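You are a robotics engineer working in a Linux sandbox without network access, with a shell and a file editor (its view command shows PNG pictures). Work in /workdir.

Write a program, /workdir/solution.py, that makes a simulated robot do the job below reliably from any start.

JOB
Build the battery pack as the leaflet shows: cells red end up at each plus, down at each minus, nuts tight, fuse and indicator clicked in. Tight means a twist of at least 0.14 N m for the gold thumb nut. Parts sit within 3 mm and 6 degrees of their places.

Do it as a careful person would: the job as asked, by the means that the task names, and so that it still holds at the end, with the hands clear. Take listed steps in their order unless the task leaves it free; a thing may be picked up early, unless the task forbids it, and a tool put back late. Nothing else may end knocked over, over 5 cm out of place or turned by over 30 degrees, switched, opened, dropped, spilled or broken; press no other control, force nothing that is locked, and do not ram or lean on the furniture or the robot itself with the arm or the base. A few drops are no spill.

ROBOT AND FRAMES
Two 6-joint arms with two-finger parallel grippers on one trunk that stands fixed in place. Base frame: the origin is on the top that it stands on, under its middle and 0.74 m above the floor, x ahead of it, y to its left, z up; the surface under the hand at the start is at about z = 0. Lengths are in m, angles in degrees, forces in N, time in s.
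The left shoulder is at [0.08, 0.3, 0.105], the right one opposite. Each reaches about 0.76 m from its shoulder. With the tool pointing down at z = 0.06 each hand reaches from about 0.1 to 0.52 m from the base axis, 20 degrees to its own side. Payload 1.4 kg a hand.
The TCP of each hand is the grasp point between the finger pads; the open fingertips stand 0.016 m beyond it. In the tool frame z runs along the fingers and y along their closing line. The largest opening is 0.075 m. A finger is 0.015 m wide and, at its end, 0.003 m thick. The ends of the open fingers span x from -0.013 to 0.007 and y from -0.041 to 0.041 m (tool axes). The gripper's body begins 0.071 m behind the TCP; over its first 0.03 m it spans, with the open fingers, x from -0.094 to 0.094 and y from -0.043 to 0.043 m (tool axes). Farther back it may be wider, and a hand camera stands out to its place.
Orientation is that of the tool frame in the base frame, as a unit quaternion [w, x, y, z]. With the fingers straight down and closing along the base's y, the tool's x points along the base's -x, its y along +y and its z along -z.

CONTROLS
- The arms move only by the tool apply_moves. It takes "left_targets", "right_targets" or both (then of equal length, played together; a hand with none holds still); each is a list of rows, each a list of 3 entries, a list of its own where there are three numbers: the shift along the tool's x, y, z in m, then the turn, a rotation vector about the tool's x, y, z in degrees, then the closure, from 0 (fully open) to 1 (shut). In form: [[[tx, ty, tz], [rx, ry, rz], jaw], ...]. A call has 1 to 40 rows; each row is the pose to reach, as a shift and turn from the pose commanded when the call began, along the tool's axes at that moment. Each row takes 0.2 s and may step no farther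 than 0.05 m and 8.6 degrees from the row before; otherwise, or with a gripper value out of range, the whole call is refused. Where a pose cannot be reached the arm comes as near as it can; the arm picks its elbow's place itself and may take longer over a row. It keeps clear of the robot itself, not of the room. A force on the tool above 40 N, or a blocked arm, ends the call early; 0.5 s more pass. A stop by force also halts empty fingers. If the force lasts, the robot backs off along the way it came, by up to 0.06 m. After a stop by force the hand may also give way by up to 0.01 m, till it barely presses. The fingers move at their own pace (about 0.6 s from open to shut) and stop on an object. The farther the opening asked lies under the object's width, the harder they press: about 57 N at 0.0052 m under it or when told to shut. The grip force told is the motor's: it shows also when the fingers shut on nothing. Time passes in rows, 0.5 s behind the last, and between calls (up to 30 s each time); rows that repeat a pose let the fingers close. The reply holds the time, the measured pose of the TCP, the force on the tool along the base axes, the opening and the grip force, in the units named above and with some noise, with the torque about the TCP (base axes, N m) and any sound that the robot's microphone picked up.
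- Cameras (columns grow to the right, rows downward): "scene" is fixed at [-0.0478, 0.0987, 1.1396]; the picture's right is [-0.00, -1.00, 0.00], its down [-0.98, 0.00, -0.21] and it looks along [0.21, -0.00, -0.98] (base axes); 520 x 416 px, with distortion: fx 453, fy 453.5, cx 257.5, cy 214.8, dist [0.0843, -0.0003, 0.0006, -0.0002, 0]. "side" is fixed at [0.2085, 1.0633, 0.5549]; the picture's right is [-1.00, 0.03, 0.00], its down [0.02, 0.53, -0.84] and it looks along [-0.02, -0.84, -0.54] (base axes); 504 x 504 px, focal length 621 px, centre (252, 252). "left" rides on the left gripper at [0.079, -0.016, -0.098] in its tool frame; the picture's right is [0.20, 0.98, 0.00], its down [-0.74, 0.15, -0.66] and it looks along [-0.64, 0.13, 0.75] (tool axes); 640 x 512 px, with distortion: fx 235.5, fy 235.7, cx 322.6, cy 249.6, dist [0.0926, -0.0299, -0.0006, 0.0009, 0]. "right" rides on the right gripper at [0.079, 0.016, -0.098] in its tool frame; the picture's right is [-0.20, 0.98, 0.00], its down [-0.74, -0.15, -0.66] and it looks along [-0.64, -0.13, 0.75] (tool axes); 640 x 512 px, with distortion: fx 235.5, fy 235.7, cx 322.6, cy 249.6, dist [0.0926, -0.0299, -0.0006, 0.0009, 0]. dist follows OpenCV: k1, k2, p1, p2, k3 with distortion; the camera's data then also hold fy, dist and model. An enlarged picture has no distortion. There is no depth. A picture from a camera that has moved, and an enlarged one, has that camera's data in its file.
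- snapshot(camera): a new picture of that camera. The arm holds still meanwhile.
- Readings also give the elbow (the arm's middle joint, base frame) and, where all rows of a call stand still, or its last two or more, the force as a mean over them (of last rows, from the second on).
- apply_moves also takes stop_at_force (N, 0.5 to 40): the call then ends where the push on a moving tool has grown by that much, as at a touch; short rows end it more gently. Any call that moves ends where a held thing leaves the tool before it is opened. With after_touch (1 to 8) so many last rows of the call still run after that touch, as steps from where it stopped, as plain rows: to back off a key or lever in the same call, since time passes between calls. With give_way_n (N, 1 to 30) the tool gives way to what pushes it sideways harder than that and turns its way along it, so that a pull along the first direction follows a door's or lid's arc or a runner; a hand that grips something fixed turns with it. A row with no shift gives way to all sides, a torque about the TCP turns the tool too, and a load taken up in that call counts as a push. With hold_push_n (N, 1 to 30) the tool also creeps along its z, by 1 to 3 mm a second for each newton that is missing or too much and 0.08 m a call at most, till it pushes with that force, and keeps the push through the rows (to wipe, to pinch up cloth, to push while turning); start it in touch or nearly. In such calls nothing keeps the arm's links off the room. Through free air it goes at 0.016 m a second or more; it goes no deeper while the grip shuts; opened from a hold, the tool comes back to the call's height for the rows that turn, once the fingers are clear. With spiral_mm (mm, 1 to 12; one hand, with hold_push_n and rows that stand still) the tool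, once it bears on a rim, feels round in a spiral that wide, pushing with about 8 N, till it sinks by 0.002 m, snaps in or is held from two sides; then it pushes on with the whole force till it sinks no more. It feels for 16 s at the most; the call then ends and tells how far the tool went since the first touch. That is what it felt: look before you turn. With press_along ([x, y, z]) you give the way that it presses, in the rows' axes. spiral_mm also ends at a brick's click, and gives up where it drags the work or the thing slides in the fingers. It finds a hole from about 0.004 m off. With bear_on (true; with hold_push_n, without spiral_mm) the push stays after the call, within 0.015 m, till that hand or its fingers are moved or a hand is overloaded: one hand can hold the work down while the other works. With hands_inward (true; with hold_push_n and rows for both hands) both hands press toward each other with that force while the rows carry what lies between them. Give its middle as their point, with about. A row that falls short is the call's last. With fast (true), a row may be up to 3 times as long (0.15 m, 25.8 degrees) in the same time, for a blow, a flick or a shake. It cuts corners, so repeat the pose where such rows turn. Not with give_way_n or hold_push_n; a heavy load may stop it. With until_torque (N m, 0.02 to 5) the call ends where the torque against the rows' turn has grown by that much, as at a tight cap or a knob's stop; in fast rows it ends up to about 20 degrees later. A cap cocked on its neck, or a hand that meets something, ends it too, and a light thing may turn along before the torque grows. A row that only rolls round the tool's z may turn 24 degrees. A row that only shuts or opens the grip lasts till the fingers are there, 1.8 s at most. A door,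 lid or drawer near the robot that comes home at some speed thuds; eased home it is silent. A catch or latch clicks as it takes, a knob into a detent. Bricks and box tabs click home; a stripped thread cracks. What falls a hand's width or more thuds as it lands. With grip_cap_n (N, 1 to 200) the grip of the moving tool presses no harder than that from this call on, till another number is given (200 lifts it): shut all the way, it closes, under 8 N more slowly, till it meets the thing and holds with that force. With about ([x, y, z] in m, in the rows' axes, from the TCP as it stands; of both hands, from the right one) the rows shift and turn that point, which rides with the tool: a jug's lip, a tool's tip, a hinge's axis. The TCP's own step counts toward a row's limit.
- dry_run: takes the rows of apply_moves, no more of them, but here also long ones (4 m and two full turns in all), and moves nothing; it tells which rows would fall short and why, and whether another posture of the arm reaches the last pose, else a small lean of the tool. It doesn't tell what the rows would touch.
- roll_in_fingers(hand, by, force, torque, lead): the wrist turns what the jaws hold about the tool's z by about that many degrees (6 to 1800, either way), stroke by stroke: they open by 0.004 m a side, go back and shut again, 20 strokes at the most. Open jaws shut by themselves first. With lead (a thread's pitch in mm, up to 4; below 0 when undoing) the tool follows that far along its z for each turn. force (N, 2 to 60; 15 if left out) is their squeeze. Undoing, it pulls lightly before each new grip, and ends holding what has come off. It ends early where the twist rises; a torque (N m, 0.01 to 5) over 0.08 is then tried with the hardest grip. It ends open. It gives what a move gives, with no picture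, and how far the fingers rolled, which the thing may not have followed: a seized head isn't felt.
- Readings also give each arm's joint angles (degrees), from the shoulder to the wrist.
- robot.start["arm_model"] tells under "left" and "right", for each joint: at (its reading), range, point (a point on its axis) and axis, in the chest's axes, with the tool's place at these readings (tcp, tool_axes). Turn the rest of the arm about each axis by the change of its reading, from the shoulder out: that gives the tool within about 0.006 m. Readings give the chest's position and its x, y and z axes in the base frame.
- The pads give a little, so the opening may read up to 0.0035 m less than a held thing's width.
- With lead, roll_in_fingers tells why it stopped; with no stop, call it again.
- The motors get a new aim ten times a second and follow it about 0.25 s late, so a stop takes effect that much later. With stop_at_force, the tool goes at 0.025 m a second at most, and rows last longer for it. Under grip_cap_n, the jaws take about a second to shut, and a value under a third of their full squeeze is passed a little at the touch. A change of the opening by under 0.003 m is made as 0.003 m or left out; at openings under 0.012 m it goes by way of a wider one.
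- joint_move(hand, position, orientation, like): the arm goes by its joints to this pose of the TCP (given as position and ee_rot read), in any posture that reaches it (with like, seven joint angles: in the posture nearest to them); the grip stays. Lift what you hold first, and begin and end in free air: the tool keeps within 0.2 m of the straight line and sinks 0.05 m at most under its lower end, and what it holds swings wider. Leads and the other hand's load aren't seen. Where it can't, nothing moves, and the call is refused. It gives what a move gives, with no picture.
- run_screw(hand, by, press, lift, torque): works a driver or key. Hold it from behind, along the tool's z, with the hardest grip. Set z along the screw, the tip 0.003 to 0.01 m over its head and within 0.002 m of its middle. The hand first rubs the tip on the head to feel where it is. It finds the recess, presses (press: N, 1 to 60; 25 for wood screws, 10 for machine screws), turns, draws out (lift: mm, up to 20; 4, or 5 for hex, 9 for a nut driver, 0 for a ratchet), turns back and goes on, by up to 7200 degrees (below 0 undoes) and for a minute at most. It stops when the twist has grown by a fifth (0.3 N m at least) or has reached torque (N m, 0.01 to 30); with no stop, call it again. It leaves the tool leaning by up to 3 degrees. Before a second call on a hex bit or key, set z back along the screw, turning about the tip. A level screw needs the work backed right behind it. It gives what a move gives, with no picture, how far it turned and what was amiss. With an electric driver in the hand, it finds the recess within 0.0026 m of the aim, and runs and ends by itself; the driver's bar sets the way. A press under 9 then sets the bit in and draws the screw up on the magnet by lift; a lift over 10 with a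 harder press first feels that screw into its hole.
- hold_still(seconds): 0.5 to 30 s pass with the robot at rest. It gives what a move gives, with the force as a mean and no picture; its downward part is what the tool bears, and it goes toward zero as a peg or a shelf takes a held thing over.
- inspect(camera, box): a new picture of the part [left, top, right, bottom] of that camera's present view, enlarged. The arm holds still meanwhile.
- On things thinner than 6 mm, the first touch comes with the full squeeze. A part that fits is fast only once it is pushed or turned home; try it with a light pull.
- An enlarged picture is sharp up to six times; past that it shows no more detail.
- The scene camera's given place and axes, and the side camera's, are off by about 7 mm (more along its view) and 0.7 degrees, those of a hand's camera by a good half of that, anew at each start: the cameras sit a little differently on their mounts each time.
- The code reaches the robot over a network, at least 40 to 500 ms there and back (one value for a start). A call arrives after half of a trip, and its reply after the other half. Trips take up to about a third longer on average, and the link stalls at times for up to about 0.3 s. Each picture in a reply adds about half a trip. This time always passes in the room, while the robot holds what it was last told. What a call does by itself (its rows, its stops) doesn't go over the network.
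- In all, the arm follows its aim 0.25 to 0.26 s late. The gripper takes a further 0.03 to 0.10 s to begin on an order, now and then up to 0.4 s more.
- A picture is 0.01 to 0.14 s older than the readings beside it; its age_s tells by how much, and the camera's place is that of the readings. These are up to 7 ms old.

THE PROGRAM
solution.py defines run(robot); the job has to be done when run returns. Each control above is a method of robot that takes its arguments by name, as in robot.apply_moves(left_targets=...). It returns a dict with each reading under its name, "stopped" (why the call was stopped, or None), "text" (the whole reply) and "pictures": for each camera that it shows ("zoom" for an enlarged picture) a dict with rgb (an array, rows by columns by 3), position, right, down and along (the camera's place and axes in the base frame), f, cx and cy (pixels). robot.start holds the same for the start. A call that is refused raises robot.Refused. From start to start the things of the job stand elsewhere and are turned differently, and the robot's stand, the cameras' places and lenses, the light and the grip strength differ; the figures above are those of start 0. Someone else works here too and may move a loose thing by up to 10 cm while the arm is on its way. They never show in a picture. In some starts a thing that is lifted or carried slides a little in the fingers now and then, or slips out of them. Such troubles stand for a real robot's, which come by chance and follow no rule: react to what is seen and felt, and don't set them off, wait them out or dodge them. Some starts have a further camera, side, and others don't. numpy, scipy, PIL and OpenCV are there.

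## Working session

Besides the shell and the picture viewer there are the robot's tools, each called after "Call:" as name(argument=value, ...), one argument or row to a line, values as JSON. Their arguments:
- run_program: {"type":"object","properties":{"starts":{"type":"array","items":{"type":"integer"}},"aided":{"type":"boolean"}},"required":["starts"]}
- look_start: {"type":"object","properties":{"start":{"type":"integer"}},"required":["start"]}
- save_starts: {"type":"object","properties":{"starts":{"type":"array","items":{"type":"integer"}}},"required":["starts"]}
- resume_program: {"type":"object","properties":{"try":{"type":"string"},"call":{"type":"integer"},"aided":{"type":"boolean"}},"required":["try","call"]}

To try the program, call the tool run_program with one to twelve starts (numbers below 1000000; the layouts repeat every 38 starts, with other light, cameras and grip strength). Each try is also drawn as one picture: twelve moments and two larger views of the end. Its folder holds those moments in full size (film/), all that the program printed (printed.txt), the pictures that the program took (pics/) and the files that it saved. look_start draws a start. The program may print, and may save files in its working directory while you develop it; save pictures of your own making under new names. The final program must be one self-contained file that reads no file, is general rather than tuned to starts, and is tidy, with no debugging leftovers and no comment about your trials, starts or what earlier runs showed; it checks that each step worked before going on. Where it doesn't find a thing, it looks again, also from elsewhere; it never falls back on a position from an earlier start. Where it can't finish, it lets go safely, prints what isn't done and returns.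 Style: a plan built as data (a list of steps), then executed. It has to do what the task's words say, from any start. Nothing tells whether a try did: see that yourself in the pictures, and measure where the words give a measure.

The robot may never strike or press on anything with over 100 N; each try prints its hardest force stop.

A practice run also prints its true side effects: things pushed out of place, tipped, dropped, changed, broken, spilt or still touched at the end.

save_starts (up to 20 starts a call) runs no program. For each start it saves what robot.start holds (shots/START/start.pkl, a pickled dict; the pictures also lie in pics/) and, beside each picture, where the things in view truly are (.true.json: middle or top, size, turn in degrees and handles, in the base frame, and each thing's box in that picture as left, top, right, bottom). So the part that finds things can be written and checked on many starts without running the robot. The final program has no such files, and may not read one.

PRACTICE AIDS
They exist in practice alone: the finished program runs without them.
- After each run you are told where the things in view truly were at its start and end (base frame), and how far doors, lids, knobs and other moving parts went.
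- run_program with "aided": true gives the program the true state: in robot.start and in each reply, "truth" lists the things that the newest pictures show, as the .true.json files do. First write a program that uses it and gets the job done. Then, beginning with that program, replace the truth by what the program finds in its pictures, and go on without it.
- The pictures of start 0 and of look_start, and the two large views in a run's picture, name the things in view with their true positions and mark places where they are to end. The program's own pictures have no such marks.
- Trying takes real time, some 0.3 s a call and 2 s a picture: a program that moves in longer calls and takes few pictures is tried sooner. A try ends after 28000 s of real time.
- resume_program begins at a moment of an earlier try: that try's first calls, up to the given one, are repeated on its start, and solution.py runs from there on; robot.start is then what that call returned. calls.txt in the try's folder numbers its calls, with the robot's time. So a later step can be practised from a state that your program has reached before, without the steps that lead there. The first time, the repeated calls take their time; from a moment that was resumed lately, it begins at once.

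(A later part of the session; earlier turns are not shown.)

```bash
cd /workdir; cat src/c_parts.py src/d_belief.py
```

```text
from functools import lru_cache

from b_sight import *

# ------------------------------------------------------ the parts (mm)

POCKETS = [-57.5, -34.5, -11.5, 11.5, 34.5, 57.5]
STUDS = [-82.0, 82.0]
PLATE_TOP, POCKET_RIM, POST_TOP, STUD_TOP = 8.0, 22.0, 48.0, 92.0
CELL_LENGTH, BRIDGE_HEIGHT = 65.0, 10.0
FUSE_X, FUSE_PINS, INDICATOR_X, INDICATOR_PLUG = -36.0, 7.0, 30.0, 6.0
FULL_OPENING = 0.075


def at(x, y, z, R=np.eye(3)):
    return pose(np.array([x, y, z]) * MM, R)


def plus_sign(x, y, z, length, width):
    a, b = length / 2, width / 2
    return [[x + i, y + j, z] for i, j in ((a, b), (b, b), (b, a), (-b, a), (-b, b), (-a, b),
                                           (-a, -b), (-b, -b), (-b, -a), (b, -a), (b, -b), (a, -b))]


class Grip:
    """A way to hold a part: the tool's pose in the part's frame, and the width between the pads."""

    def __init__(self, T, width, depth, cost=0.0):
        self.T, self.width, self.depth, self.cost = T, width, depth, cost


def pinch(point, yaw, tilt, width, cost=0.0, depth=8.0):
    """The grip at a point of a part, with the fingertips so deep beyond it."""
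    return Grip(at(*point, rot(Z, yaw) @ rot(Y, tilt) @ DOWN) @ at(0, 0, depth - 16), width * MM, depth * MM, cost)


class Kind:
    """A sort of thing: its shape, the turns that leave it the same, how it can be held and how it can lie."""

    def __init__(self, name, shape, same_after=360, grips=(), lying=((X, 0),)):
        self.name, self.shape, self.grips = name, shape, list(grips)
        self.round = same_after < 90
        self.twins = spin(Z, np.arange(0, 360, same_after))
        self.skin = np.vstack([solid.skin(0.006) for solid in shape.solids]) if grips else None
        self.rests = []
        for axis, deg in lying:
            R = rot(axis, deg)
            self.rests.append(pose(-np.r_[(R @ shape.middle)[:2], (shape.corners @ R[2]).min()], R))


def base_kind():
    solids = [block(0, 0, 2.1, PLATE_TOP - 0.1, 196, 68, "dark", 5, 0.7),
              block(0, 0, PLATE_TOP, POCKET_RIM, 139.8, 27.7, "any"),
              block(-88, -22, PLATE_TOP, 17.8, 15.7, 15.7, "red", 1.5, 0.5)]
    for x in STUDS:
        solids += [turned(x, 0, [(PLATE_TOP, 6), (POST_TOP, 6)], "gold", 6),
                   turned(x, 0, [(POST_TOP, 3), (STUD_TOP - 2, 3), (STUD_TOP, 1.9)], "any", 16)]
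    mouths = [ring(x, 0, POCKET_RIM, 10.6) for x in POCKETS]
    marks = [Mark(mouth, "dark") for mouth in mouths]
    marks += [Mark(ring(x, 0, PLATE_TOP + 0.1, 5), "bright", mouth) for x, mouth in zip(POCKETS, mouths)]
    marks += [Mark(plus_sign(x, -24, PLATE_TOP, 12.4, 3.15), "red") for x in POCKETS[::2]]
    marks += [Mark(oblong(x, -24, PLATE_TOP, 12.4, 3.2), "bright") for x in POCKETS[1::2]]
    return Kind("base", Shape(solids, marks + [Mark(ring(-88, -22, 17.9, 3.5), "bright")]))


def cell_kind():
    shape = Shape([turned(0, 0, [(0, 8.2), (0.8, 9), (52, 9)], "teal", 32),
                   turned(0, 0, [(52, 9.03), (64.2, 9.03), (CELL_LENGTH, 8.2)], "red", 32)],
                  [Mark(ring(0, 0, CELL_LENGTH, 3.95), "any")])
    grips = [pinch((0, 0, z), 0, axial + tilt, 18, abs(tilt) / 30)
             for z, axial in ((57.5, 0), (7.5, 180)) for tilt in (0, 15, -15, 30, -30, 45, -45)]
    grips += [pinch((0, 0, 32.5), 0, tilt, 18, 0.5 + abs(abs(tilt) - 90) / 60)
              for tilt in (90, -90, 60, -60, 120, -120)]
    return Kind("cell", shape, 15, grips, [(X, 0), (X, 180), (X, 90)])


def bar_grips(yaws, tilts):
    return [pinch((x, 0, 5.5), yaw, tilt, 30, abs(x) / 50 + abs(90 - abs(90 - abs(tilt))) / 30, 4.0 - 2.5 * abs(math.sin(math.radians(tilt))))
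            for x in (0, -25, 25, -45, 45, -72, 72) for yaw in yaws for tilt in tilts]


BAR_TILTS = (0, 15, -15, 30, -30, 45, -45, 60)


def spacer_kind():
    holes = [(x, 9.85) for x in POCKETS] + [(x, 3.9) for x in STUDS]
    marks = [Mark(ring(x, 0, 0, r), "hole", ring(x, 0, 7.3, r)) for x, r in holes]
    return Kind("spacer", Shape([block(0, 0, 0, 8, 184, 30, "yellow", 4.2, 0.5)], marks), 180, bar_grips([0], BAR_TILTS))


def bridge_kind():
    top = BRIDGE_HEIGHT
    solids = [block(0, 0, 0, top, 184, 30, "any", 4, 0.4), block(-64, 0, 0, top + 0.1, 15.7, 30.1, "red")]
    marks = [Mark(ring(x, 0, top - 0.8, 3.6), "dark") for x in STUDS]
    marks += [Mark(oblong(FUSE_X + dx, 0, top - 0.8, 6.4, 2.1), "dark") for dx in (-6, 6)]
    marks += [Mark(oblong(INDICATOR_X, 5, top - 0.8, 12.4, 5.3), "dark")]
    grips = bar_grips([0, 180], BAR_TILTS + (180, 150, -150))
    return Kind("bridge", Shape(solids, marks), 360, grips, [(X, 0), (X, 180)])


def nut_kind():
    shape = Shape([turned(0, 0, [(4.5, 10.26), (13, 10.26)], "gold"), turned(0, 0, [(0, 6.5), (4.5, 6.5)], "gold")],
                  [Mark(ring(0, 0, 13, 4.0), "dark")])
    grips = [pinch((0, 0, 8.5), 0, axial + tilt, 20.8, abs(tilt) / 15, 5 - abs(tilt) / 15)
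             for axial in (0, 180) for tilt in (0, 10, -10, 20, -20, 30, -30, 45, -45)]
    grips += [pinch((0, 0, 8.5), 0, tilt, 20.8, 4, 2) for tilt in (65, -65, 90, -90, 115, -115)]
    return Kind("nut", shape, 15, grips, [(X, 0), (X, 180), (X, 90), (X, 50)])


def fuse_kind():
    solids = [block(0, 0, FUSE_PINS, 21.5, 23.8, 8.4, "orange"), block(0, 0, 21.5, 24, 25.6, 9.5, "orange")]
    solids += [Solid(np.vstack([oblong(x, 0, FUSE_PINS, 5, 1.8), oblong(x, 0, 0.8, 5, 1.8), oblong(x, 0, 0, 3.4, 0.9)]),
                     "any") for x in (-6, 6)]
    grips = [pinch((0, 0, 15), 90, sign * tilt, 24.5, abs(tilt) / 45, 6 if tilt < 30 else -0.5 if sign < 0 else 0.5)
             for tilt in (0, 20, 40, 47, 55, 62, 70, 80, 90, 100, 112, 125) for sign in (1, -1) if tilt or sign > 0]
    return Kind("fuse", Shape(solids), 180, grips, [(X, 88), (Y, 90), (X, 180)])


def indicator_kind():
    plug = Solid(np.vstack([oblong(0, 5, INDICATOR_PLUG, 12, 4.9), oblong(0, 5, 0.8, 12, 4.9), oblong(0, 5, 0, 11, 4)]), "dark")
    solids = [block(0, 0, INDICATOR_PLUG + 0.2, 20, 36, 21.9, "blue", 2, 0.6), plug]
    marks = [Mark(oblong(0, 2.2, 20.2, 30, 13), "dark"), Mark(ring(12, -7.4, 20.6, 2.0), "bright")]
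    grips = [pinch((0, 0, 14), yaw, tilt, 36, abs(90 - abs(90 - abs(tilt))) / 30, 5 - 3 * abs(math.sin(math.radians(tilt))))
             for yaw in (90, -90) for tilt in (0, 15, -15, 30, -30, 45, -45, 60, -60, 90, -90, 135, -135, 180)]
    return Kind("indicator", Shape(solids, marks), 360, grips, [(X, 23), (X, 180), (X, 90), (X, -90)])


BASE, CELL, SPACER, BRIDGE = base_kind(), cell_kind(), spacer_kind(), bridge_kind()
NUT, FUSE, INDICATOR = nut_kind(), fuse_kind(), indicator_kind()

# A finger's cross-sections: z, its far x, its near x, its thickness.
FINGER = [(16.4, -4.5, 6.5, 3.1), (-10, -30, 6.5, 6.85), (-42, -56, 7, 18.4), (-62, -90, 8, 26)]
CAMERA_MOUNTS = {"left": at(78.65, -16.25, -97.55, rot_of(np.radians([-34.37, -27.96, 74.69]))),
                 "right": at(78.6, 16.3, -98.45, rot_of(np.radians([-29.50, -36.25, 96.79])))}


@lru_cache(maxsize=None)
def hand_shape(side, opening):
    """The gripper in its tool frame for an opening in mm: fingertips first, then finger blades, then the rest."""
    def section(sign, z, far, near, thick):
        y = opening / 2 + 0.035 * (16 - max(z, -42))
        return [[far, sign * y, z], [near, sign * y, z], [near, sign * (y + thick), z], [far + thick, sign * (y + thick), z]]

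    solids = [Solid(section(sign, *upper) + section(sign, *lower), "dark" if k < 2 else "none")
              for k, (upper, lower) in enumerate(zip(FINGER, FINGER[1:])) for sign in (-1, 1)]
    y = CAMERA_MOUNTS[side][1, 3] / MM
    return Shape(solids + [block(-44, 0, -90, -62, 104, max(86, opening + 52), "none"),
                           turned(-44, 0, [(-170, 32), (-90, 32)], "none", 12), block(-82, 0, -112, -88, 28, 40, "none"),
                           block(80, y, -118, -92, 26, 26, "none"), block(28, y / 2, -128, -106, 84, 30, "none")])


@lru_cache(maxsize=None)
def hand_skin(side, opening):
    """Points on the gripper, and the room that each should be given."""
    sizes = [(3.5, 0.0)] * 2 + [(7, 1.5)] * 2 + [(13, 5.0)] * 7
    skins = [(solid.skin(spacing * MM), room * MM) for solid, (spacing, room) in zip(hand_shape(side, opening).solids, sizes)]
    return np.vstack([p for p, _ in skins]), np.concatenate([np.full(len(p), room) for p, room in skins])
from c_parts import *

# ------------------------------------------- what is known, and how well

class Frame:
    """A pose, and how each unknown of the belief nudges it."""

    def __init__(self, T, J):
        self.T, self.J = T, J

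    def __matmul__(self, other):
        return Frame(self.T @ other.T, adjoint(inv(other.T)) @ self.J + other.J)

    def inverse(self):
        return Frame(inv(self.T), -adjoint(self.T) @ self.J)


class Belief:
    """One Kalman filter over the arms' faults and the poses of cameras and things."""

    def __init__(self):
        self.P = np.zeros((0, 0))
        self.members = []

    def join(self, member, spread):
        first = len(self.P)
        self.P = block_diag(self.P, spread)
        self.members.append(member)
        return slice(first, len(self.P))

    def spread(self, frame):
        return frame.J @ self.P @ frame.J.T

    def fade(self, place, kept, fresh):
        self.P[place] *= kept
        self.P[:, place] *= kept
        self.P[place, place] += fresh

    def surprise(self, frame, fit):
        """How many standard deviations a fit would drag the belief."""
        S = self.spread(frame)
        y = np.linalg.solve(np.eye(6) + fit.information @ S, fit.pull - fit.information @ offset(fit.T, frame.T))
        return math.sqrt(max(y @ S @ y, 0))

    def learn(self, relation, fit):
        """Take in a fit of the frame that relation() gives."""
        total = np.zeros(len(self.P))
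        for _ in range(3):
            frame = relation()
            PJ = self.P @ frame.J.T
            gain = PJ @ np.linalg.inv(np.eye(6) + fit.information @ frame.J @ PJ)
            step = gain @ (fit.pull - fit.information @ (offset(fit.T, frame.T) - frame.J @ total)) - total
            for member in self.members:
                member.correct(step[member.place])
            total += step
        self.P -= gain @ fit.information @ PJ.T
        self.P = (self.P + self.P.T) / 2


class Body:
    """Something with an uncertain pose, on the table or riding on a parent."""

    def __init__(self, belief, T, spread, parent=None):
        self.belief, self.T, self.parent = belief, T, parent
        self.place = belief.join(self, spread)

    @property
    def pose(self):
        return self.T if self.parent is None else self.parent.pose @ self.T

    def frame(self):
        J = np.zeros((6, len(self.belief.P)))
        J[:, self.place] = np.eye(6)
        return Frame(self.T, J) if self.parent is None else self.parent.frame() @ Frame(self.T, J)

    def correct(self, step):
        self.T = nudge(self.T, step)

    def loosen(self, spread):
        self.belief.fade(self.place, 1.0, spread)

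    def reset(self, T, spread, parent=None):
        self.T, self.parent = T, parent
        self.belief.fade(self.place, 0.0, spread)

    def attach(self, parent):
        """Ride on another parent from now on, keeping what is known."""
        own = self.frame() if parent is None else parent.frame().inverse() @ self.frame()
        A = np.eye(len(self.belief.P))
        A[self.place] = own.J
        self.belief.P = A @ self.belief.P @ A.T
        self.T, self.parent = own.T, parent


class Thing(Body):
    def __init__(self, belief, kind, T, spread, parent=None):
        super().__init__(belief, T, spread, parent)
        self.kind, self.shape = kind, kind.shape
        self.fitted = False


class Linkage:
    """Where an arm's tool truly is, for what its motors read."""

    MOUNT, ZERO, SAG, PLAY, TIP, SLACK = (slice(k, k + 6) for k in range(0, 36, 6))
    SLACK_SPREAD = spread_of(0.35, 0.1)
    PLAY_WIDTH = 0.16

    def __init__(self, belief, chain):
        self.belief, self.chain = belief, chain
        self.faults = np.zeros(36)
        self.faults[self.SAG] = [0, 0.02, 0.02, 0.4, 0.4, 0.2]
        self.faults[self.PLAY][0] = 0.15
        joints = np.r_[2, 1.5, 2, 2.5, 2, 2, 0, 0.06, 0.08, 0.4, 0.4, 0.4, 0.08, 0.04, 0.04, 0.06, 0.08, 0.1]
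        self.place = belief.join(self, block_diag(spread_of((12, 12, 8), 1.0), np.diag(joints ** 2),
                                                  spread_of(2.0, 0.4), self.SLACK_SPREAD))
        self.q, self.lag = None, np.zeros(6)

    def correct(self, step):
        self.faults += step

    def moved_to(self, q):
        """Follow a new reading: the gears' play trails the motion, and what no fault explains changes with it."""
        if self.q is not None:
            self.lag = np.clip(self.lag + (q - self.q) / self.PLAY_WIDTH, -1, 1)
            way = np.abs(q - self.q).max()
            kept = math.exp(-way / 40 - min(way, 0.3) / 6)
            self.faults[self.SLACK] *= kept
            self.belief.fade(slice(self.place.stop - 6, self.place.stop), kept, (1 - kept ** 2) * self.SLACK_SPREAD)
        self.q = q

    def ends(self, faults):
        """The true poses of the arm's foot and of the tool on its flange."""
        def step(v):
            return pose(v[..., :3], Rotation.from_rotvec(v[..., 3:]).as_matrix())

        foot = pose(self.chain.foot)
        return foot @ step(faults[..., self.MOUNT]) @ inv(foot), step(faults[..., self.TIP] + faults[..., self.SLACK])

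    def bend(self, q, faults, lag):
        return faults[..., self.ZERO] + faults[..., self.SAG] * self.chain.loads(q) - faults[..., self.PLAY] * lag

    def posture(self, q, faults=None):
        """The true joint places and tool pose for readings."""
        faults = self.faults if faults is None else faults
        mount, tip = self.ends(faults)
        joints, T = self.chain.links(q + self.bend(q, faults, self.lag))
        return joints @ np.swapaxes(mount[..., :3, :3], -1, -2) + mount[..., None, :3, 3], mount @ T @ tip

    def readings_for(self, T):
        """The readings at which the tool is truly at the poses T."""
        mount, tip = self.ends(self.faults)
        true = self.chain.solve(inv(mount) @ T @ inv(tip))
        q = true - self.bend(true - self.faults[self.ZERO], self.faults, self.lag)
        q = true - self.bend(q, self.faults, self.lag)
        lag = np.where(np.abs(q - self.q) > 0.04, np.sign(q - self.q), self.lag)
        return q + self.faults[self.PLAY] * (lag - self.lag)

    @property
    def pose(self):
        return self.posture(self.q)[1]

    def frame(self):
        T = self.pose
        D = inv(T) @ self.posture(self.q, self.faults + 1e-6 * np.eye(36))[1]
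        J = np.zeros((6, len(self.belief.P)))
        J[:, self.place] = np.c_[D[:, :3, 3], D[:, 2, 1], D[:, 0, 2], D[:, 1, 0]].T / 1e-6
        return Frame(T, J)
```

```bash
cd /workdir; cat src/e_arm.py src/f_bench.py src/g_eyes.py
```

```text
from d_belief import *

# -------------------------------------------------------------------- arms

ROW_SHIFT, ROW_TURN, ROWS_PER_CALL = 0.045, 8.2, 40
LINK_RADII = [0.042, 0.036, 0.034]


class Trouble(Exception):
    """A step did not go as it should."""


class Arm(Linkage):
    limbs_at = limbs_shape = None

    def __init__(self, robot, belief, side):
        start = robot.start
        super().__init__(belief, Chain(start["arm_model"][side], np.array(start["chest position"])))
        self.robot, self.side = robot, side
        self.camera = Body(belief, CAMERA_MOUNTS[side], spread_of(4.0, 0.45), self)
        self.held, self.grip = None, None
        self.trim = np.zeros(6)
        self.read(start)
        self.aim, self.aim_known = self.chain.tool(self.q), False
        self.jaw = float(np.clip(1 - self.width / FULL_OPENING, 0, 1))

    def read(self, reply):
        w, x, y, z = reply[self.side + "_ee_rot"]
        T = pose(reply[self.side + "_position"], Rotation.from_quat([x, y, z, w]).as_matrix())
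        self.moved_to(self.chain.solve(T))
        self.width = reply[self.side + "_gripper_width"]
        self.force = np.array(reply[self.side + "_force"], float)
        self.torque = np.array(reply[self.side + "_torque"], float)
        self.reply = reply

    @property
    def opening(self):
        return int(round(self.width / MM))

    def limbs(self):
        """The upper arm, forearm and wrist as a shape in the base frame."""
        if self.limbs_at is not self.q:
            joints = self.posture(self.q)[0]
            ball = np.vstack([ring(0, 0, 0, 1, 6), ring(0, 0, 0.8, 0.6, 3), ring(0, 0, -0.8, 0.6, 3, 60)])
            self.limbs_at, self.limbs_shape = self.q, Shape(
                Solid(np.vstack([a + r * ball, b + r * ball]) / MM, "none") for a, b, r in zip(joints, joints[1:], LINK_RADII))
        return self.limbs_shape

    def call(self, control, **arguments):
        """Use a control after which the pose that the motors aim at is only roughly known."""
        self.read(getattr(self.robot, control)(**arguments))
        self.aim, self.aim_known = self.chain.tool(self.q + self.trim), False
        return self.reply

    def rows(self, aims):
        back = inv(self.aim)
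        return [[D[:3, 3].tolist(), np.degrees(vec_of(D[:3, :3])).tolist(), self.jaw] for D in (back @ T for T in aims)]

    def follow(self, aims, **options):
        """Command the motors through poses, one a row."""
        aims = list(aims)
        while aims:
            count = 1
            while count < min(len(aims), ROWS_PER_CALL) and gap(self.aim, aims[count])[1] < 150:
                count += 1
            reply = self.robot.apply_moves(**{self.side + "_targets": self.rows(aims[:count])}, **options)
            self.read(reply)
            self.aim, aims = aims[count - 1], aims[count:]
            short = [text for key, text in reply.items() if "out of reach" in key]
            if reply["stopped"] or short:
                self.aim, self.aim_known = self.chain.tool(self.q + self.trim), False
                raise Trouble(f"the {self.side} arm was stopped: {reply['stopped'] or short[0]}")

    def take_aim(self):
        """In free air: make sure of the pose that the motors aim at."""
        if not self.aim_known:
            limits = self.chain.limits
            q = np.clip(self.q, limits[:, 0] + 1, limits[:, 1] - 1)
            T = self.chain.tool(q)
            x, y, z, w = Rotation.from_matrix(T[:3, :3]).as_quat()
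            self.read(self.robot.joint_move(hand=self.side, position=T[:3, 3].tolist(), orientation=[w, x, y, z],
                                            like=self.reply[self.side + "_joint angles"]))
            self.aim, self.aim_known, self.trim = T, True, np.zeros(6)

    def aim_for(self, T):
        limits = self.chain.limits
        return self.chain.tool(np.clip(self.readings_for(T) + self.trim, limits[:, 0] + 0.3, limits[:, 1] - 0.3))

    def line(self, aim, step):
        far, turn = gap(self.aim, aim)
        count = max(math.ceil(far / step), math.ceil(turn / min(ROW_TURN, 400 * step + 1)), 1)
        return [blend(self.aim, aim, (k + 1) / count) for k in range(count)]

    def glide(self, T, step=0.012):
        """Move the tool straight to the true pose T, by that step a row."""
        self.follow(self.line(self.aim_for(T), step))

    def miss(self, T, points):
        """How far points that ride with the tool are from where they would be at T, mostly sideways."""
        return float(np.linalg.norm((carry(self.pose, points) - carry(T, points)) * [1, 1, 0.6], axis=1).max())

    def settle(self, T, points=((0, 0, 0.01),), within=0.0005, tries=5):
        """Lean on the joints' friction till the tool is at T."""
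        for _ in range(tries):
            if self.miss(T, points) < within:
                break
            self.trim = np.clip(self.trim + 0.8 * (self.readings_for(T) - self.q), -2.5, 2.5)
            self.glide(T)
        return self.miss(T, points)

    def set_jaws(self, opening, **options):
        self.jaw = float(np.clip(1 - opening / FULL_OPENING, 0, 1))
        self.follow([self.aim], **options)

    def rest(self, seconds=0.5):
        self.read(self.robot.hold_still(seconds=seconds))
from e_arm import *

# --------------------------------------------- the bench: room and routes

FAR, ALOOF = 0.03, 0.045
JOINT_ROOM = 2.0
POLE = Shape([turned(0, 0, [(0, 45), (95, 45)], "none", 10),
              Solid(np.vstack([ring(0, 0, 90, 28, 8), ring(-190, 0, 620, 28, 8)]), "none")])
TURRET = Shape([turned(0, 0, [(0, 44), (70, 44)], "none", 10), block(0, 0, 0, 5, 76, 204, "none")])


def ball_chain(joints, count=(7, 7, 3)):
    """Balls along an arm's upper arm, forearm and wrist: their middles and radii."""
    middles = [joints[..., k:k + 1, :] + np.linspace(0, 1, n)[:, None] * (joints[..., k + 1:k + 2, :] - joints[..., k:k + 1, :])
               for k, n in enumerate(count)]
    return np.concatenate(middles, -2), np.repeat(LINK_RADII, count)


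def nearest(points, radii, obstacles):
    """For each batch of balls (first axis), its least room from the obstacles, up to FAR."""
    room = np.full(len(points), FAR)
    low, high = points.min(1), points.max(1)
    reach = FAR + float(np.max(radii))
    for shape, T in obstacles:
        middle, half = carry(T, shape.middle), np.abs(T[:3, :3]) @ shape.half + reach
        near = ((low < middle + half) & (high > middle - half)).all(1)
        if near.any():
            d = shape.distance(carry(inv(T), points[near].reshape(-1, 3)), reach).reshape(-1, points.shape[1])
            room[near] = np.minimum(room[near], (d - radii).min(1))
    return room


def from_balls(points, radii, middles, sizes):
    d2 = (points ** 2).sum(-1)[..., None] - 2 * points @ np.swapaxes(middles, -1, -2) + (middles ** 2).sum(-1)[..., None, :]
    return ((np.sqrt(np.maximum(d2, 0)) - sizes).min(-1) - radii).min(-1)


def spread_over(T, points):
    return points @ np.swapaxes(T[:, :3, :3], 1, 2) + T[:, None, :3, 3]


class Bench:
    """The arms, the things round them, and the room between them."""

    def __init__(self, robot):
        self.robot = robot
        self.belief = Belief()
        self.arms = [Arm(robot, self.belief, side) for side in ("left", "right")]
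        self.things = []
        self.furniture = [(POLE, pose())]
        self.rng = np.random.default_rng(0)

    def other(self, arm):
        return self.arms[arm is self.arms[0]]

    def add(self, kind, T, spread):
        self.things.append(Thing(self.belief, kind, T, spread))
        return self.things[-1]

    def obstacles(self, without=()):
        feet = [(TURRET, arm.ends(arm.faults)[0] @ pose(arm.chain.foot)) for arm in self.arms]
        return self.furniture + feet + [(thing.shape, thing.pose) for thing in self.things if thing not in without]

    def room(self, arm, q, opening, obstacles, load=None, mate=None):
        """The least room (m) round an arm at each of the readings q.

        load is the kind and pose of a part in its tool, mate the other arm's readings and opening."""
        joints, T = arm.posture(np.atleast_2d(q))
        skin, margins = hand_skin(arm.side, opening)
        if load is not None:
            skin = np.vstack([skin, carry(load[1], load[0].skin)])
            margins = np.r_[margins, np.zeros(len(load[0].skin))]
        points = spread_over(T, skin)
        balls, radii = ball_chain(joints)
        rooms = [(points[..., 2] - margins).min(1), from_balls(points[:, ::4], margins[::4], balls[:, :7], radii[:7]) + 0.004]
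        if mate is not None:
            other = self.other(arm)
            its_joints, its_tool = other.posture(mate[0])
            obstacles = obstacles + [(hand_shape(other.side, mate[1]), its_tool)]
            its_balls, its_skin = ball_chain(its_joints), carry(its_tool, hand_skin(other.side, mate[1])[0][::4])
            rooms += [from_balls(points[:, ::4], ALOOF, *its_balls), from_balls(balls, radii + ALOOF, its_skin, np.zeros(1)),
                      from_balls(balls, radii + ALOOF / 2, *its_balls)]
        rooms += [nearest(points, margins, obstacles), nearest(balls[:, 3:], radii[3:] + 0.006, obstacles)]
        return np.min(rooms, 0)

    def own_room(self, arm, q, opening):
        load = None if arm.held is None else (arm.held.kind, arm.held.T)
        other = self.other(arm)
        return self.room(arm, q, opening, self.obstacles([arm.held]), load, (other.q, other.opening))

    def leg(self, arm, a, b):
        """Readings at short steps from a to b."""
        T = arm.chain.tool(np.linspace(a, b, 5))
        length = sum(max(far / 0.012, turn / 4.0) for far, turn in map(gap, T, T[1:]))
        return np.linspace(a, b, math.ceil(length) + 2)

    def routes(self, arm, start, goal):
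        """Chains of readings from start to goal, the plain ones first."""
        def raised(q, by):
            return q + by * np.array([0, -1, 0.12, 0.25, 0, 0])

        lifts = (0, 3, 7, 12, 20, 30)
        for a, b in sorted(((a, b) for a in lifts for b in lifts), key=lambda ab: sum(ab) + 0.3 * abs(ab[0] - ab[1])):
            yield [start, raised(start, a), raised(goal, b), goal]
        for _ in range(250):
            a, b = self.rng.choice(lifts, 2)
            via = start + self.rng.uniform(0.2, 0.8, 6) * (goal - start)
            via[1:4] = self.rng.uniform([-45, 70, 30], [15, 125, 85])
            first, last = (raised(q, by) + self.rng.normal(0, by / 4, 6) for q, by in ((start, a), (goal, b)))
            yield [start, first, via, last, goal]

    def route(self, arm, goal, opening, wanted=0.016):
        """Readings from here to the goal that keep clear of everything, and the room at each."""
        ends = np.array([arm.q, goal])
        tips, rooms = arm.chain.tool(ends), self.own_room(arm, ends, opening)
        legs, limits = {}, arm.chain.limits

        def slack(a, b):
            key = a.tobytes() + b.tobytes()
            if key not in legs:
                q = self.leg(arm, a, b)
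                T, room = arm.chain.tool(q), self.own_room(arm, q, opening)
                way = np.linalg.norm(
                    (T[:, None, :3] - tips[:, :3]) * [0.04, 0.04, 0.04, 1], axis=(2, 3))
                need = np.minimum((np.minimum(rooms, wanted) - 0.0015 + 0.15 * way).min(1), wanted)
                legs[key] = (q, room, (room - need).min())
            return legs[key]

        best = (-np.inf, None)
        for chain in self.routes(arm, arm.q, goal):
            chain[1:-1] = [np.clip(q, limits[:, 0] + JOINT_ROOM, limits[:, 1] - JOINT_ROOM) if np.abs(q - end).max() > 1e-9 else end
                           for q, end in zip(chain[1:-1], [chain[0]] * (len(chain) - 3) + [chain[-1]])]
            pairs = [(a, b) for a, b in zip(chain, chain[1:]) if a is not b]
            least = np.inf
            for a, b in sorted(pairs, key=lambda ab: np.abs(ab[0] - ab[1]).max()):
                least = min(least, slack(a, b)[2])
                if least <= best[0]:
                    break
            else:
                best = (least, [slack(a, b) for a, b in pairs])
                if least >= 0:
                    break
        if best[0] < -0.007:
            raise Trouble(f"no clear way for the {arm.side} arm")
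        return best[1]

    def travel(self, arm, goal, opening=None):
        """Take an arm to the readings goal by a clear way, slowly where there is little room."""
        arm.take_aim()
        wide = arm.opening if opening is None else int(round(opening / MM))
        aims = [arm.aim]
        legs = self.route(arm, goal, max(wide, arm.opening) if arm.held is None and wide < arm.opening - 25 else wide)
        for q, room, _ in legs:
            T = arm.chain.tool(q)
            pace = np.clip(1.6 * np.minimum(room[1:], room[:-1]), 0.012, ROW_SHIFT)
            rows = np.r_[0, np.cumsum([max(far / step, turn / min(ROW_TURN, 350 * step))
                                       for (far, turn), step in zip(map(gap, T, T[1:]), pace)])]
            share = np.interp(np.linspace(0, rows[-1], math.ceil(rows[-1] + 1e-6) + 1), rows, np.linspace(0, 1, len(q)))
            for s in share[1:]:
                aim = arm.chain.tool(q[0] + s * (q[-1] - q[0]))
                far, turn = gap(aims[-1], aim)
                aims += ([blend(aims[-1], aim, 0.5)] if far > 0.049 or turn > 8.5 else []) + [aim]
        if opening is not None:
            arm.jaw = float(np.clip(1 - opening / FULL_OPENING, 0, 1))
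        arm.trim = np.zeros(6)
        arm.follow(aims[1:])
import itertools

from f_bench import *

# ------------------------------------------------------------------ looking

FINEST = 5000.0
GOOD_FIT = 0.6
ABOVE_FINGERS = 240
BOX_CORNERS = np.array(list(itertools.product((-0.5, 0.5), repeat=3)))


def corners_of(things):
    return np.vstack([carry(thing.pose, thing.shape.corners) for thing in things])


def tempered(fit, shape):
    """A fit with the trust taken out that small errors of the shape and the lens don't allow."""
    ray = carry(fit.T, shape.middle)
    ray_own = fit.T[:3, :3].T @ unit(ray)
    floor = spread_of(0.1, 0.06 + 0.006 / shape.radius)
    floor[:3, :3] += np.outer(ray_own, ray_own) * (np.linalg.norm(ray) * 0.00008 / shape.radius) ** 2
    A = adjoint(pose(shape.middle))
    keep = np.linalg.inv(np.eye(6) + fit.information @ A @ floor @ A.T)
    information = keep @ fit.information
    return Fit(fit.T, (information + information.T) / 2, keep @ fit.pull, fit.score, fit.count)


class Eyes:
    """Takes pictures and tells the belief what they show."""

    def __init__(self, bench):
        self.bench, self.robot, self.belief = bench, bench.robot, bench.belief
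        self.cameras = {arm.side: arm.camera for arm in bench.arms}
        self.lenses = {name: View(picture) for name, picture in self.robot.start["pictures"].items()}
        for name, view in self.lenses.items():
            if name not in self.cameras:
                self.cameras[name] = Body(self.belief, view.told, spread_of((7, 7, 12), 0.7))

    def picture(self, name, box=None):
        if box is None:
            view = View(self.robot.snapshot(camera=name)["pictures"][name])
        else:
            view = View(self.robot.inspect(camera=name, box=box)["pictures"]["zoom"])
        for arm in self.bench.arms:
            if arm.side == name:
                arm.moved_to(arm.chain.solve(view.told @ inv(CAMERA_MOUNTS[name])))
        view.name, view.pose = name, self.cameras[name].pose
        return view

    def panorama(self, name, tiles=3):
        """All that a camera sees, pieced together from enlarged pictures."""
        size = self.lenses[name].size
        span = size / tiles + 6
        corners = np.array(list(itertools.product(np.linspace(0, 1, tiles), repeat=2))) * (size - 1 - span)
        views = [self.picture(name, [int(v) for v in np.r_[corner, corner + span]]) for corner in corners]
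        f = views[len(views) // 2].f[0]
        low = np.min([-view.c / view.f * f for view in views], 0)
        high = np.max([(view.size - view.c) / view.f * f for view in views], 0)
        width, height = (high - low).astype(int)
        total, weight = np.zeros((height, width, 3), np.float32), np.zeros((height, width, 1), np.float32)
        for view in views:
            warp = np.c_[np.diag(f / view.f), -view.c * f / view.f - low]
            share = cv2.distanceTransform(np.pad(np.ones(view.size[::-1] - 2, np.uint8), 1), cv2.DIST_C, 3)
            share = cv2.warpAffine(share, warp, (width, height))[..., None]
            total += cv2.warpAffine(view.rgb, warp, (width, height), borderMode=cv2.BORDER_REPLICATE) * share
            weight += share
        x, y, z, position = views[-1].told[:3].T
        whole = View({"rgb": np.where(weight > 0, total / np.maximum(weight, 1e-6), 128).astype(np.uint8), "position": position,
                      "right": x, "down": y, "along": z, "f": f, "cx": -low[0], "cy": -low[1]})
        whole.name, whole.pose = name, self.cameras[name].pose
        return whole

    def close_up(self, name, points, margin=0.008):
        """A picture of the part of a camera's view that holds the points."""
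        lens = self.lenses[name]
        local = carry(inv(self.cameras[name].pose), points)
        uv = np.clip(lens.pixels(local), 0, lens.size - 1)
        per_metre = lens.f[0] / max(np.median(local[:, 2]), 0.05)
        share = ((np.ptp(uv, axis=0) + 2 * margin * per_metre) / lens.size).max()
        size = lens.size * max(share, per_metre / FINEST, 1 / 6)
        if share > 0.9:
            return self.picture(name)
        corner = np.clip((uv.min(0) + uv.max(0) - size) / 2, 0, lens.size - 1 - size)
        return self.picture(name, [int(v) for v in np.r_[corner, corner + size]])

    def hiders(self, thing, arms, seer=None):
        """What may stand between a camera and a thing."""
        found = [(other.shape, other.pose, 0.0012) for other in self.bench.things
                 if other is not thing and (thing is None or gap(other.pose, thing.pose)[0] < 0.3)]
        for arm in arms:
            hand = hand_shape(arm.side, arm.opening)
            if arm.side == seer:
                found.append((Shape(hand.solids[:8]), arm.pose, 0.0015))
            else:
                found += [(hand, arm.pose, 0.0015), (arm.limbs(), pose(), 0.0)]
        return found

    def hiders_for(self, name, thing):
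        back = inv(self.cameras[name].pose)
        return [(shape, back @ T, grow) for shape, T, grow in self.hiders(thing, self.bench.arms, name)]

    def fit(self, view, thing, extra):
        frame = self.cameras[view.name].frame().inverse() @ thing.frame()
        fit = fit_shape(view, thing.shape, frame.T, self.belief.spread(frame) + extra, self.hiders_for(view.name, thing))
        return frame, tempered(fit, thing.shape)

    def measure(self, view, thing, doubts):
        """Find a thing in a picture; if it isn't where it was, allow for each of the doubts in turn."""
        camera = self.cameras[view.name]
        best = None
        for doubt in doubts:
            frame, fit = self.fit(view, thing, doubt)
            if best is None or fit.score > best[1].score + 0.04:
                best = (frame, fit, doubt)
            if fit.score > 0.8:
                break
        frame, fit, doubt = best
        if fit.score < GOOD_FIT or fit.count < 25:
            return fit
        if self.belief.surprise(frame, fit) > 4.5:
            thing.loosen(doubt)
        self.belief.learn(lambda: camera.frame().inverse() @ thing.frame(), fit)
        view.pose = camera.pose
        return fit

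    def check_fingers(self, arm):
        """Find where a hand's camera sits, from the fingers in its picture."""
        hand = hand_shape(arm.side, 75)
        view = self.close_up(arm.side, carry(arm.pose, [[0, -0.055, -0.012], [0, 0.055, -0.012], [0, 0, 0.02]]))
        tips = Shape(hand.solids[:4] + [block(-20, 0, -70, -36, 90, 140, "none")])

        def relation():
            return arm.camera.frame().inverse() @ arm.frame()

        fit = fit_shape(view, tips, relation().T, self.belief.spread(relation()))
        if fit.score > GOOD_FIT:
            self.belief.learn(relation, tempered(fit, Shape(hand.solids[:2])))
        return fit

    def vantage(self, arm, things, unlike=()):
        """Readings from which an arm's camera sees things well, and from another side than the places unlike."""
        bench, lens, other = self.bench, self.lenses[arm.side], self.bench.other(arm)
        points = corners_of(things)
        middle = (points.min(0) + points.max(0)) / 2
        q = bench.rng.uniform([-100, -45, 50, 0, 45, -110], [100, 55, 140, 84, 135, 110], (40000, 6))
        tools = arm.posture(q)[1]
        cameras = tools @ arm.camera.T
        local = spread_over(inv(cameras), middle + np.ptp(points, axis=0) * BOX_CORNERS)
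        uv = lens.pixels(local.reshape(-1, 3)).reshape(len(q), -1, 2)
        rays = cameras[:, :3, 3] - middle
        far = np.linalg.norm(rays, axis=1)
        merit = np.log(np.minimum(far, 0.2) / np.maximum(far, 0.2)) - np.abs(q - arm.q).max(1) / 400 - np.abs(rays[:, 2] / far - 0.65)
        for place in unlike:
            merit += np.log(np.minimum(np.linalg.norm(np.cross(rays, unit(place - middle)), axis=1) / far, 0.9))
        useful = ((local[..., 2].min(1) > 0.06) & lens.within(uv, 25).all(1) & (uv[..., 1].max(1) < ABOVE_FINGERS)
                  & (tools[:, 2, 3] > 0.05) & (arm.chain.room(q) > 4))
        order = np.flatnonzero(useful)[np.argsort(-merit[useful])][:240]
        order = order[bench.own_room(arm, q[order], arm.opening) > 0.022] if len(order) else order
        best = (-np.inf, None)
        for k in order[:40]:
            if merit[k] < best[0]:
                break
            shares = []
            for thing in things:
                T = inv(cameras[k]) @ thing.pose
                hiders = [(shape, inv(cameras[k]) @ where, grow) for shape, where, grow in self.hiders(thing, [other])]
                shares.append(len(outlines(lens, thing.shape, T, hiders, 1.0)[0]) / max(len(outlines(lens, thing.shape, T, (), 1.0)[0]), 1))
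            best = max(best, (merit[k] + 1.5 * np.log(min(shares) + 1e-3), k), key=lambda option: option[0])
        if best[1] is None:
            raise Trouble(f"the {arm.side} hand's camera has no view of the {things[0].kind.name}")
        return q[best[1]]
```

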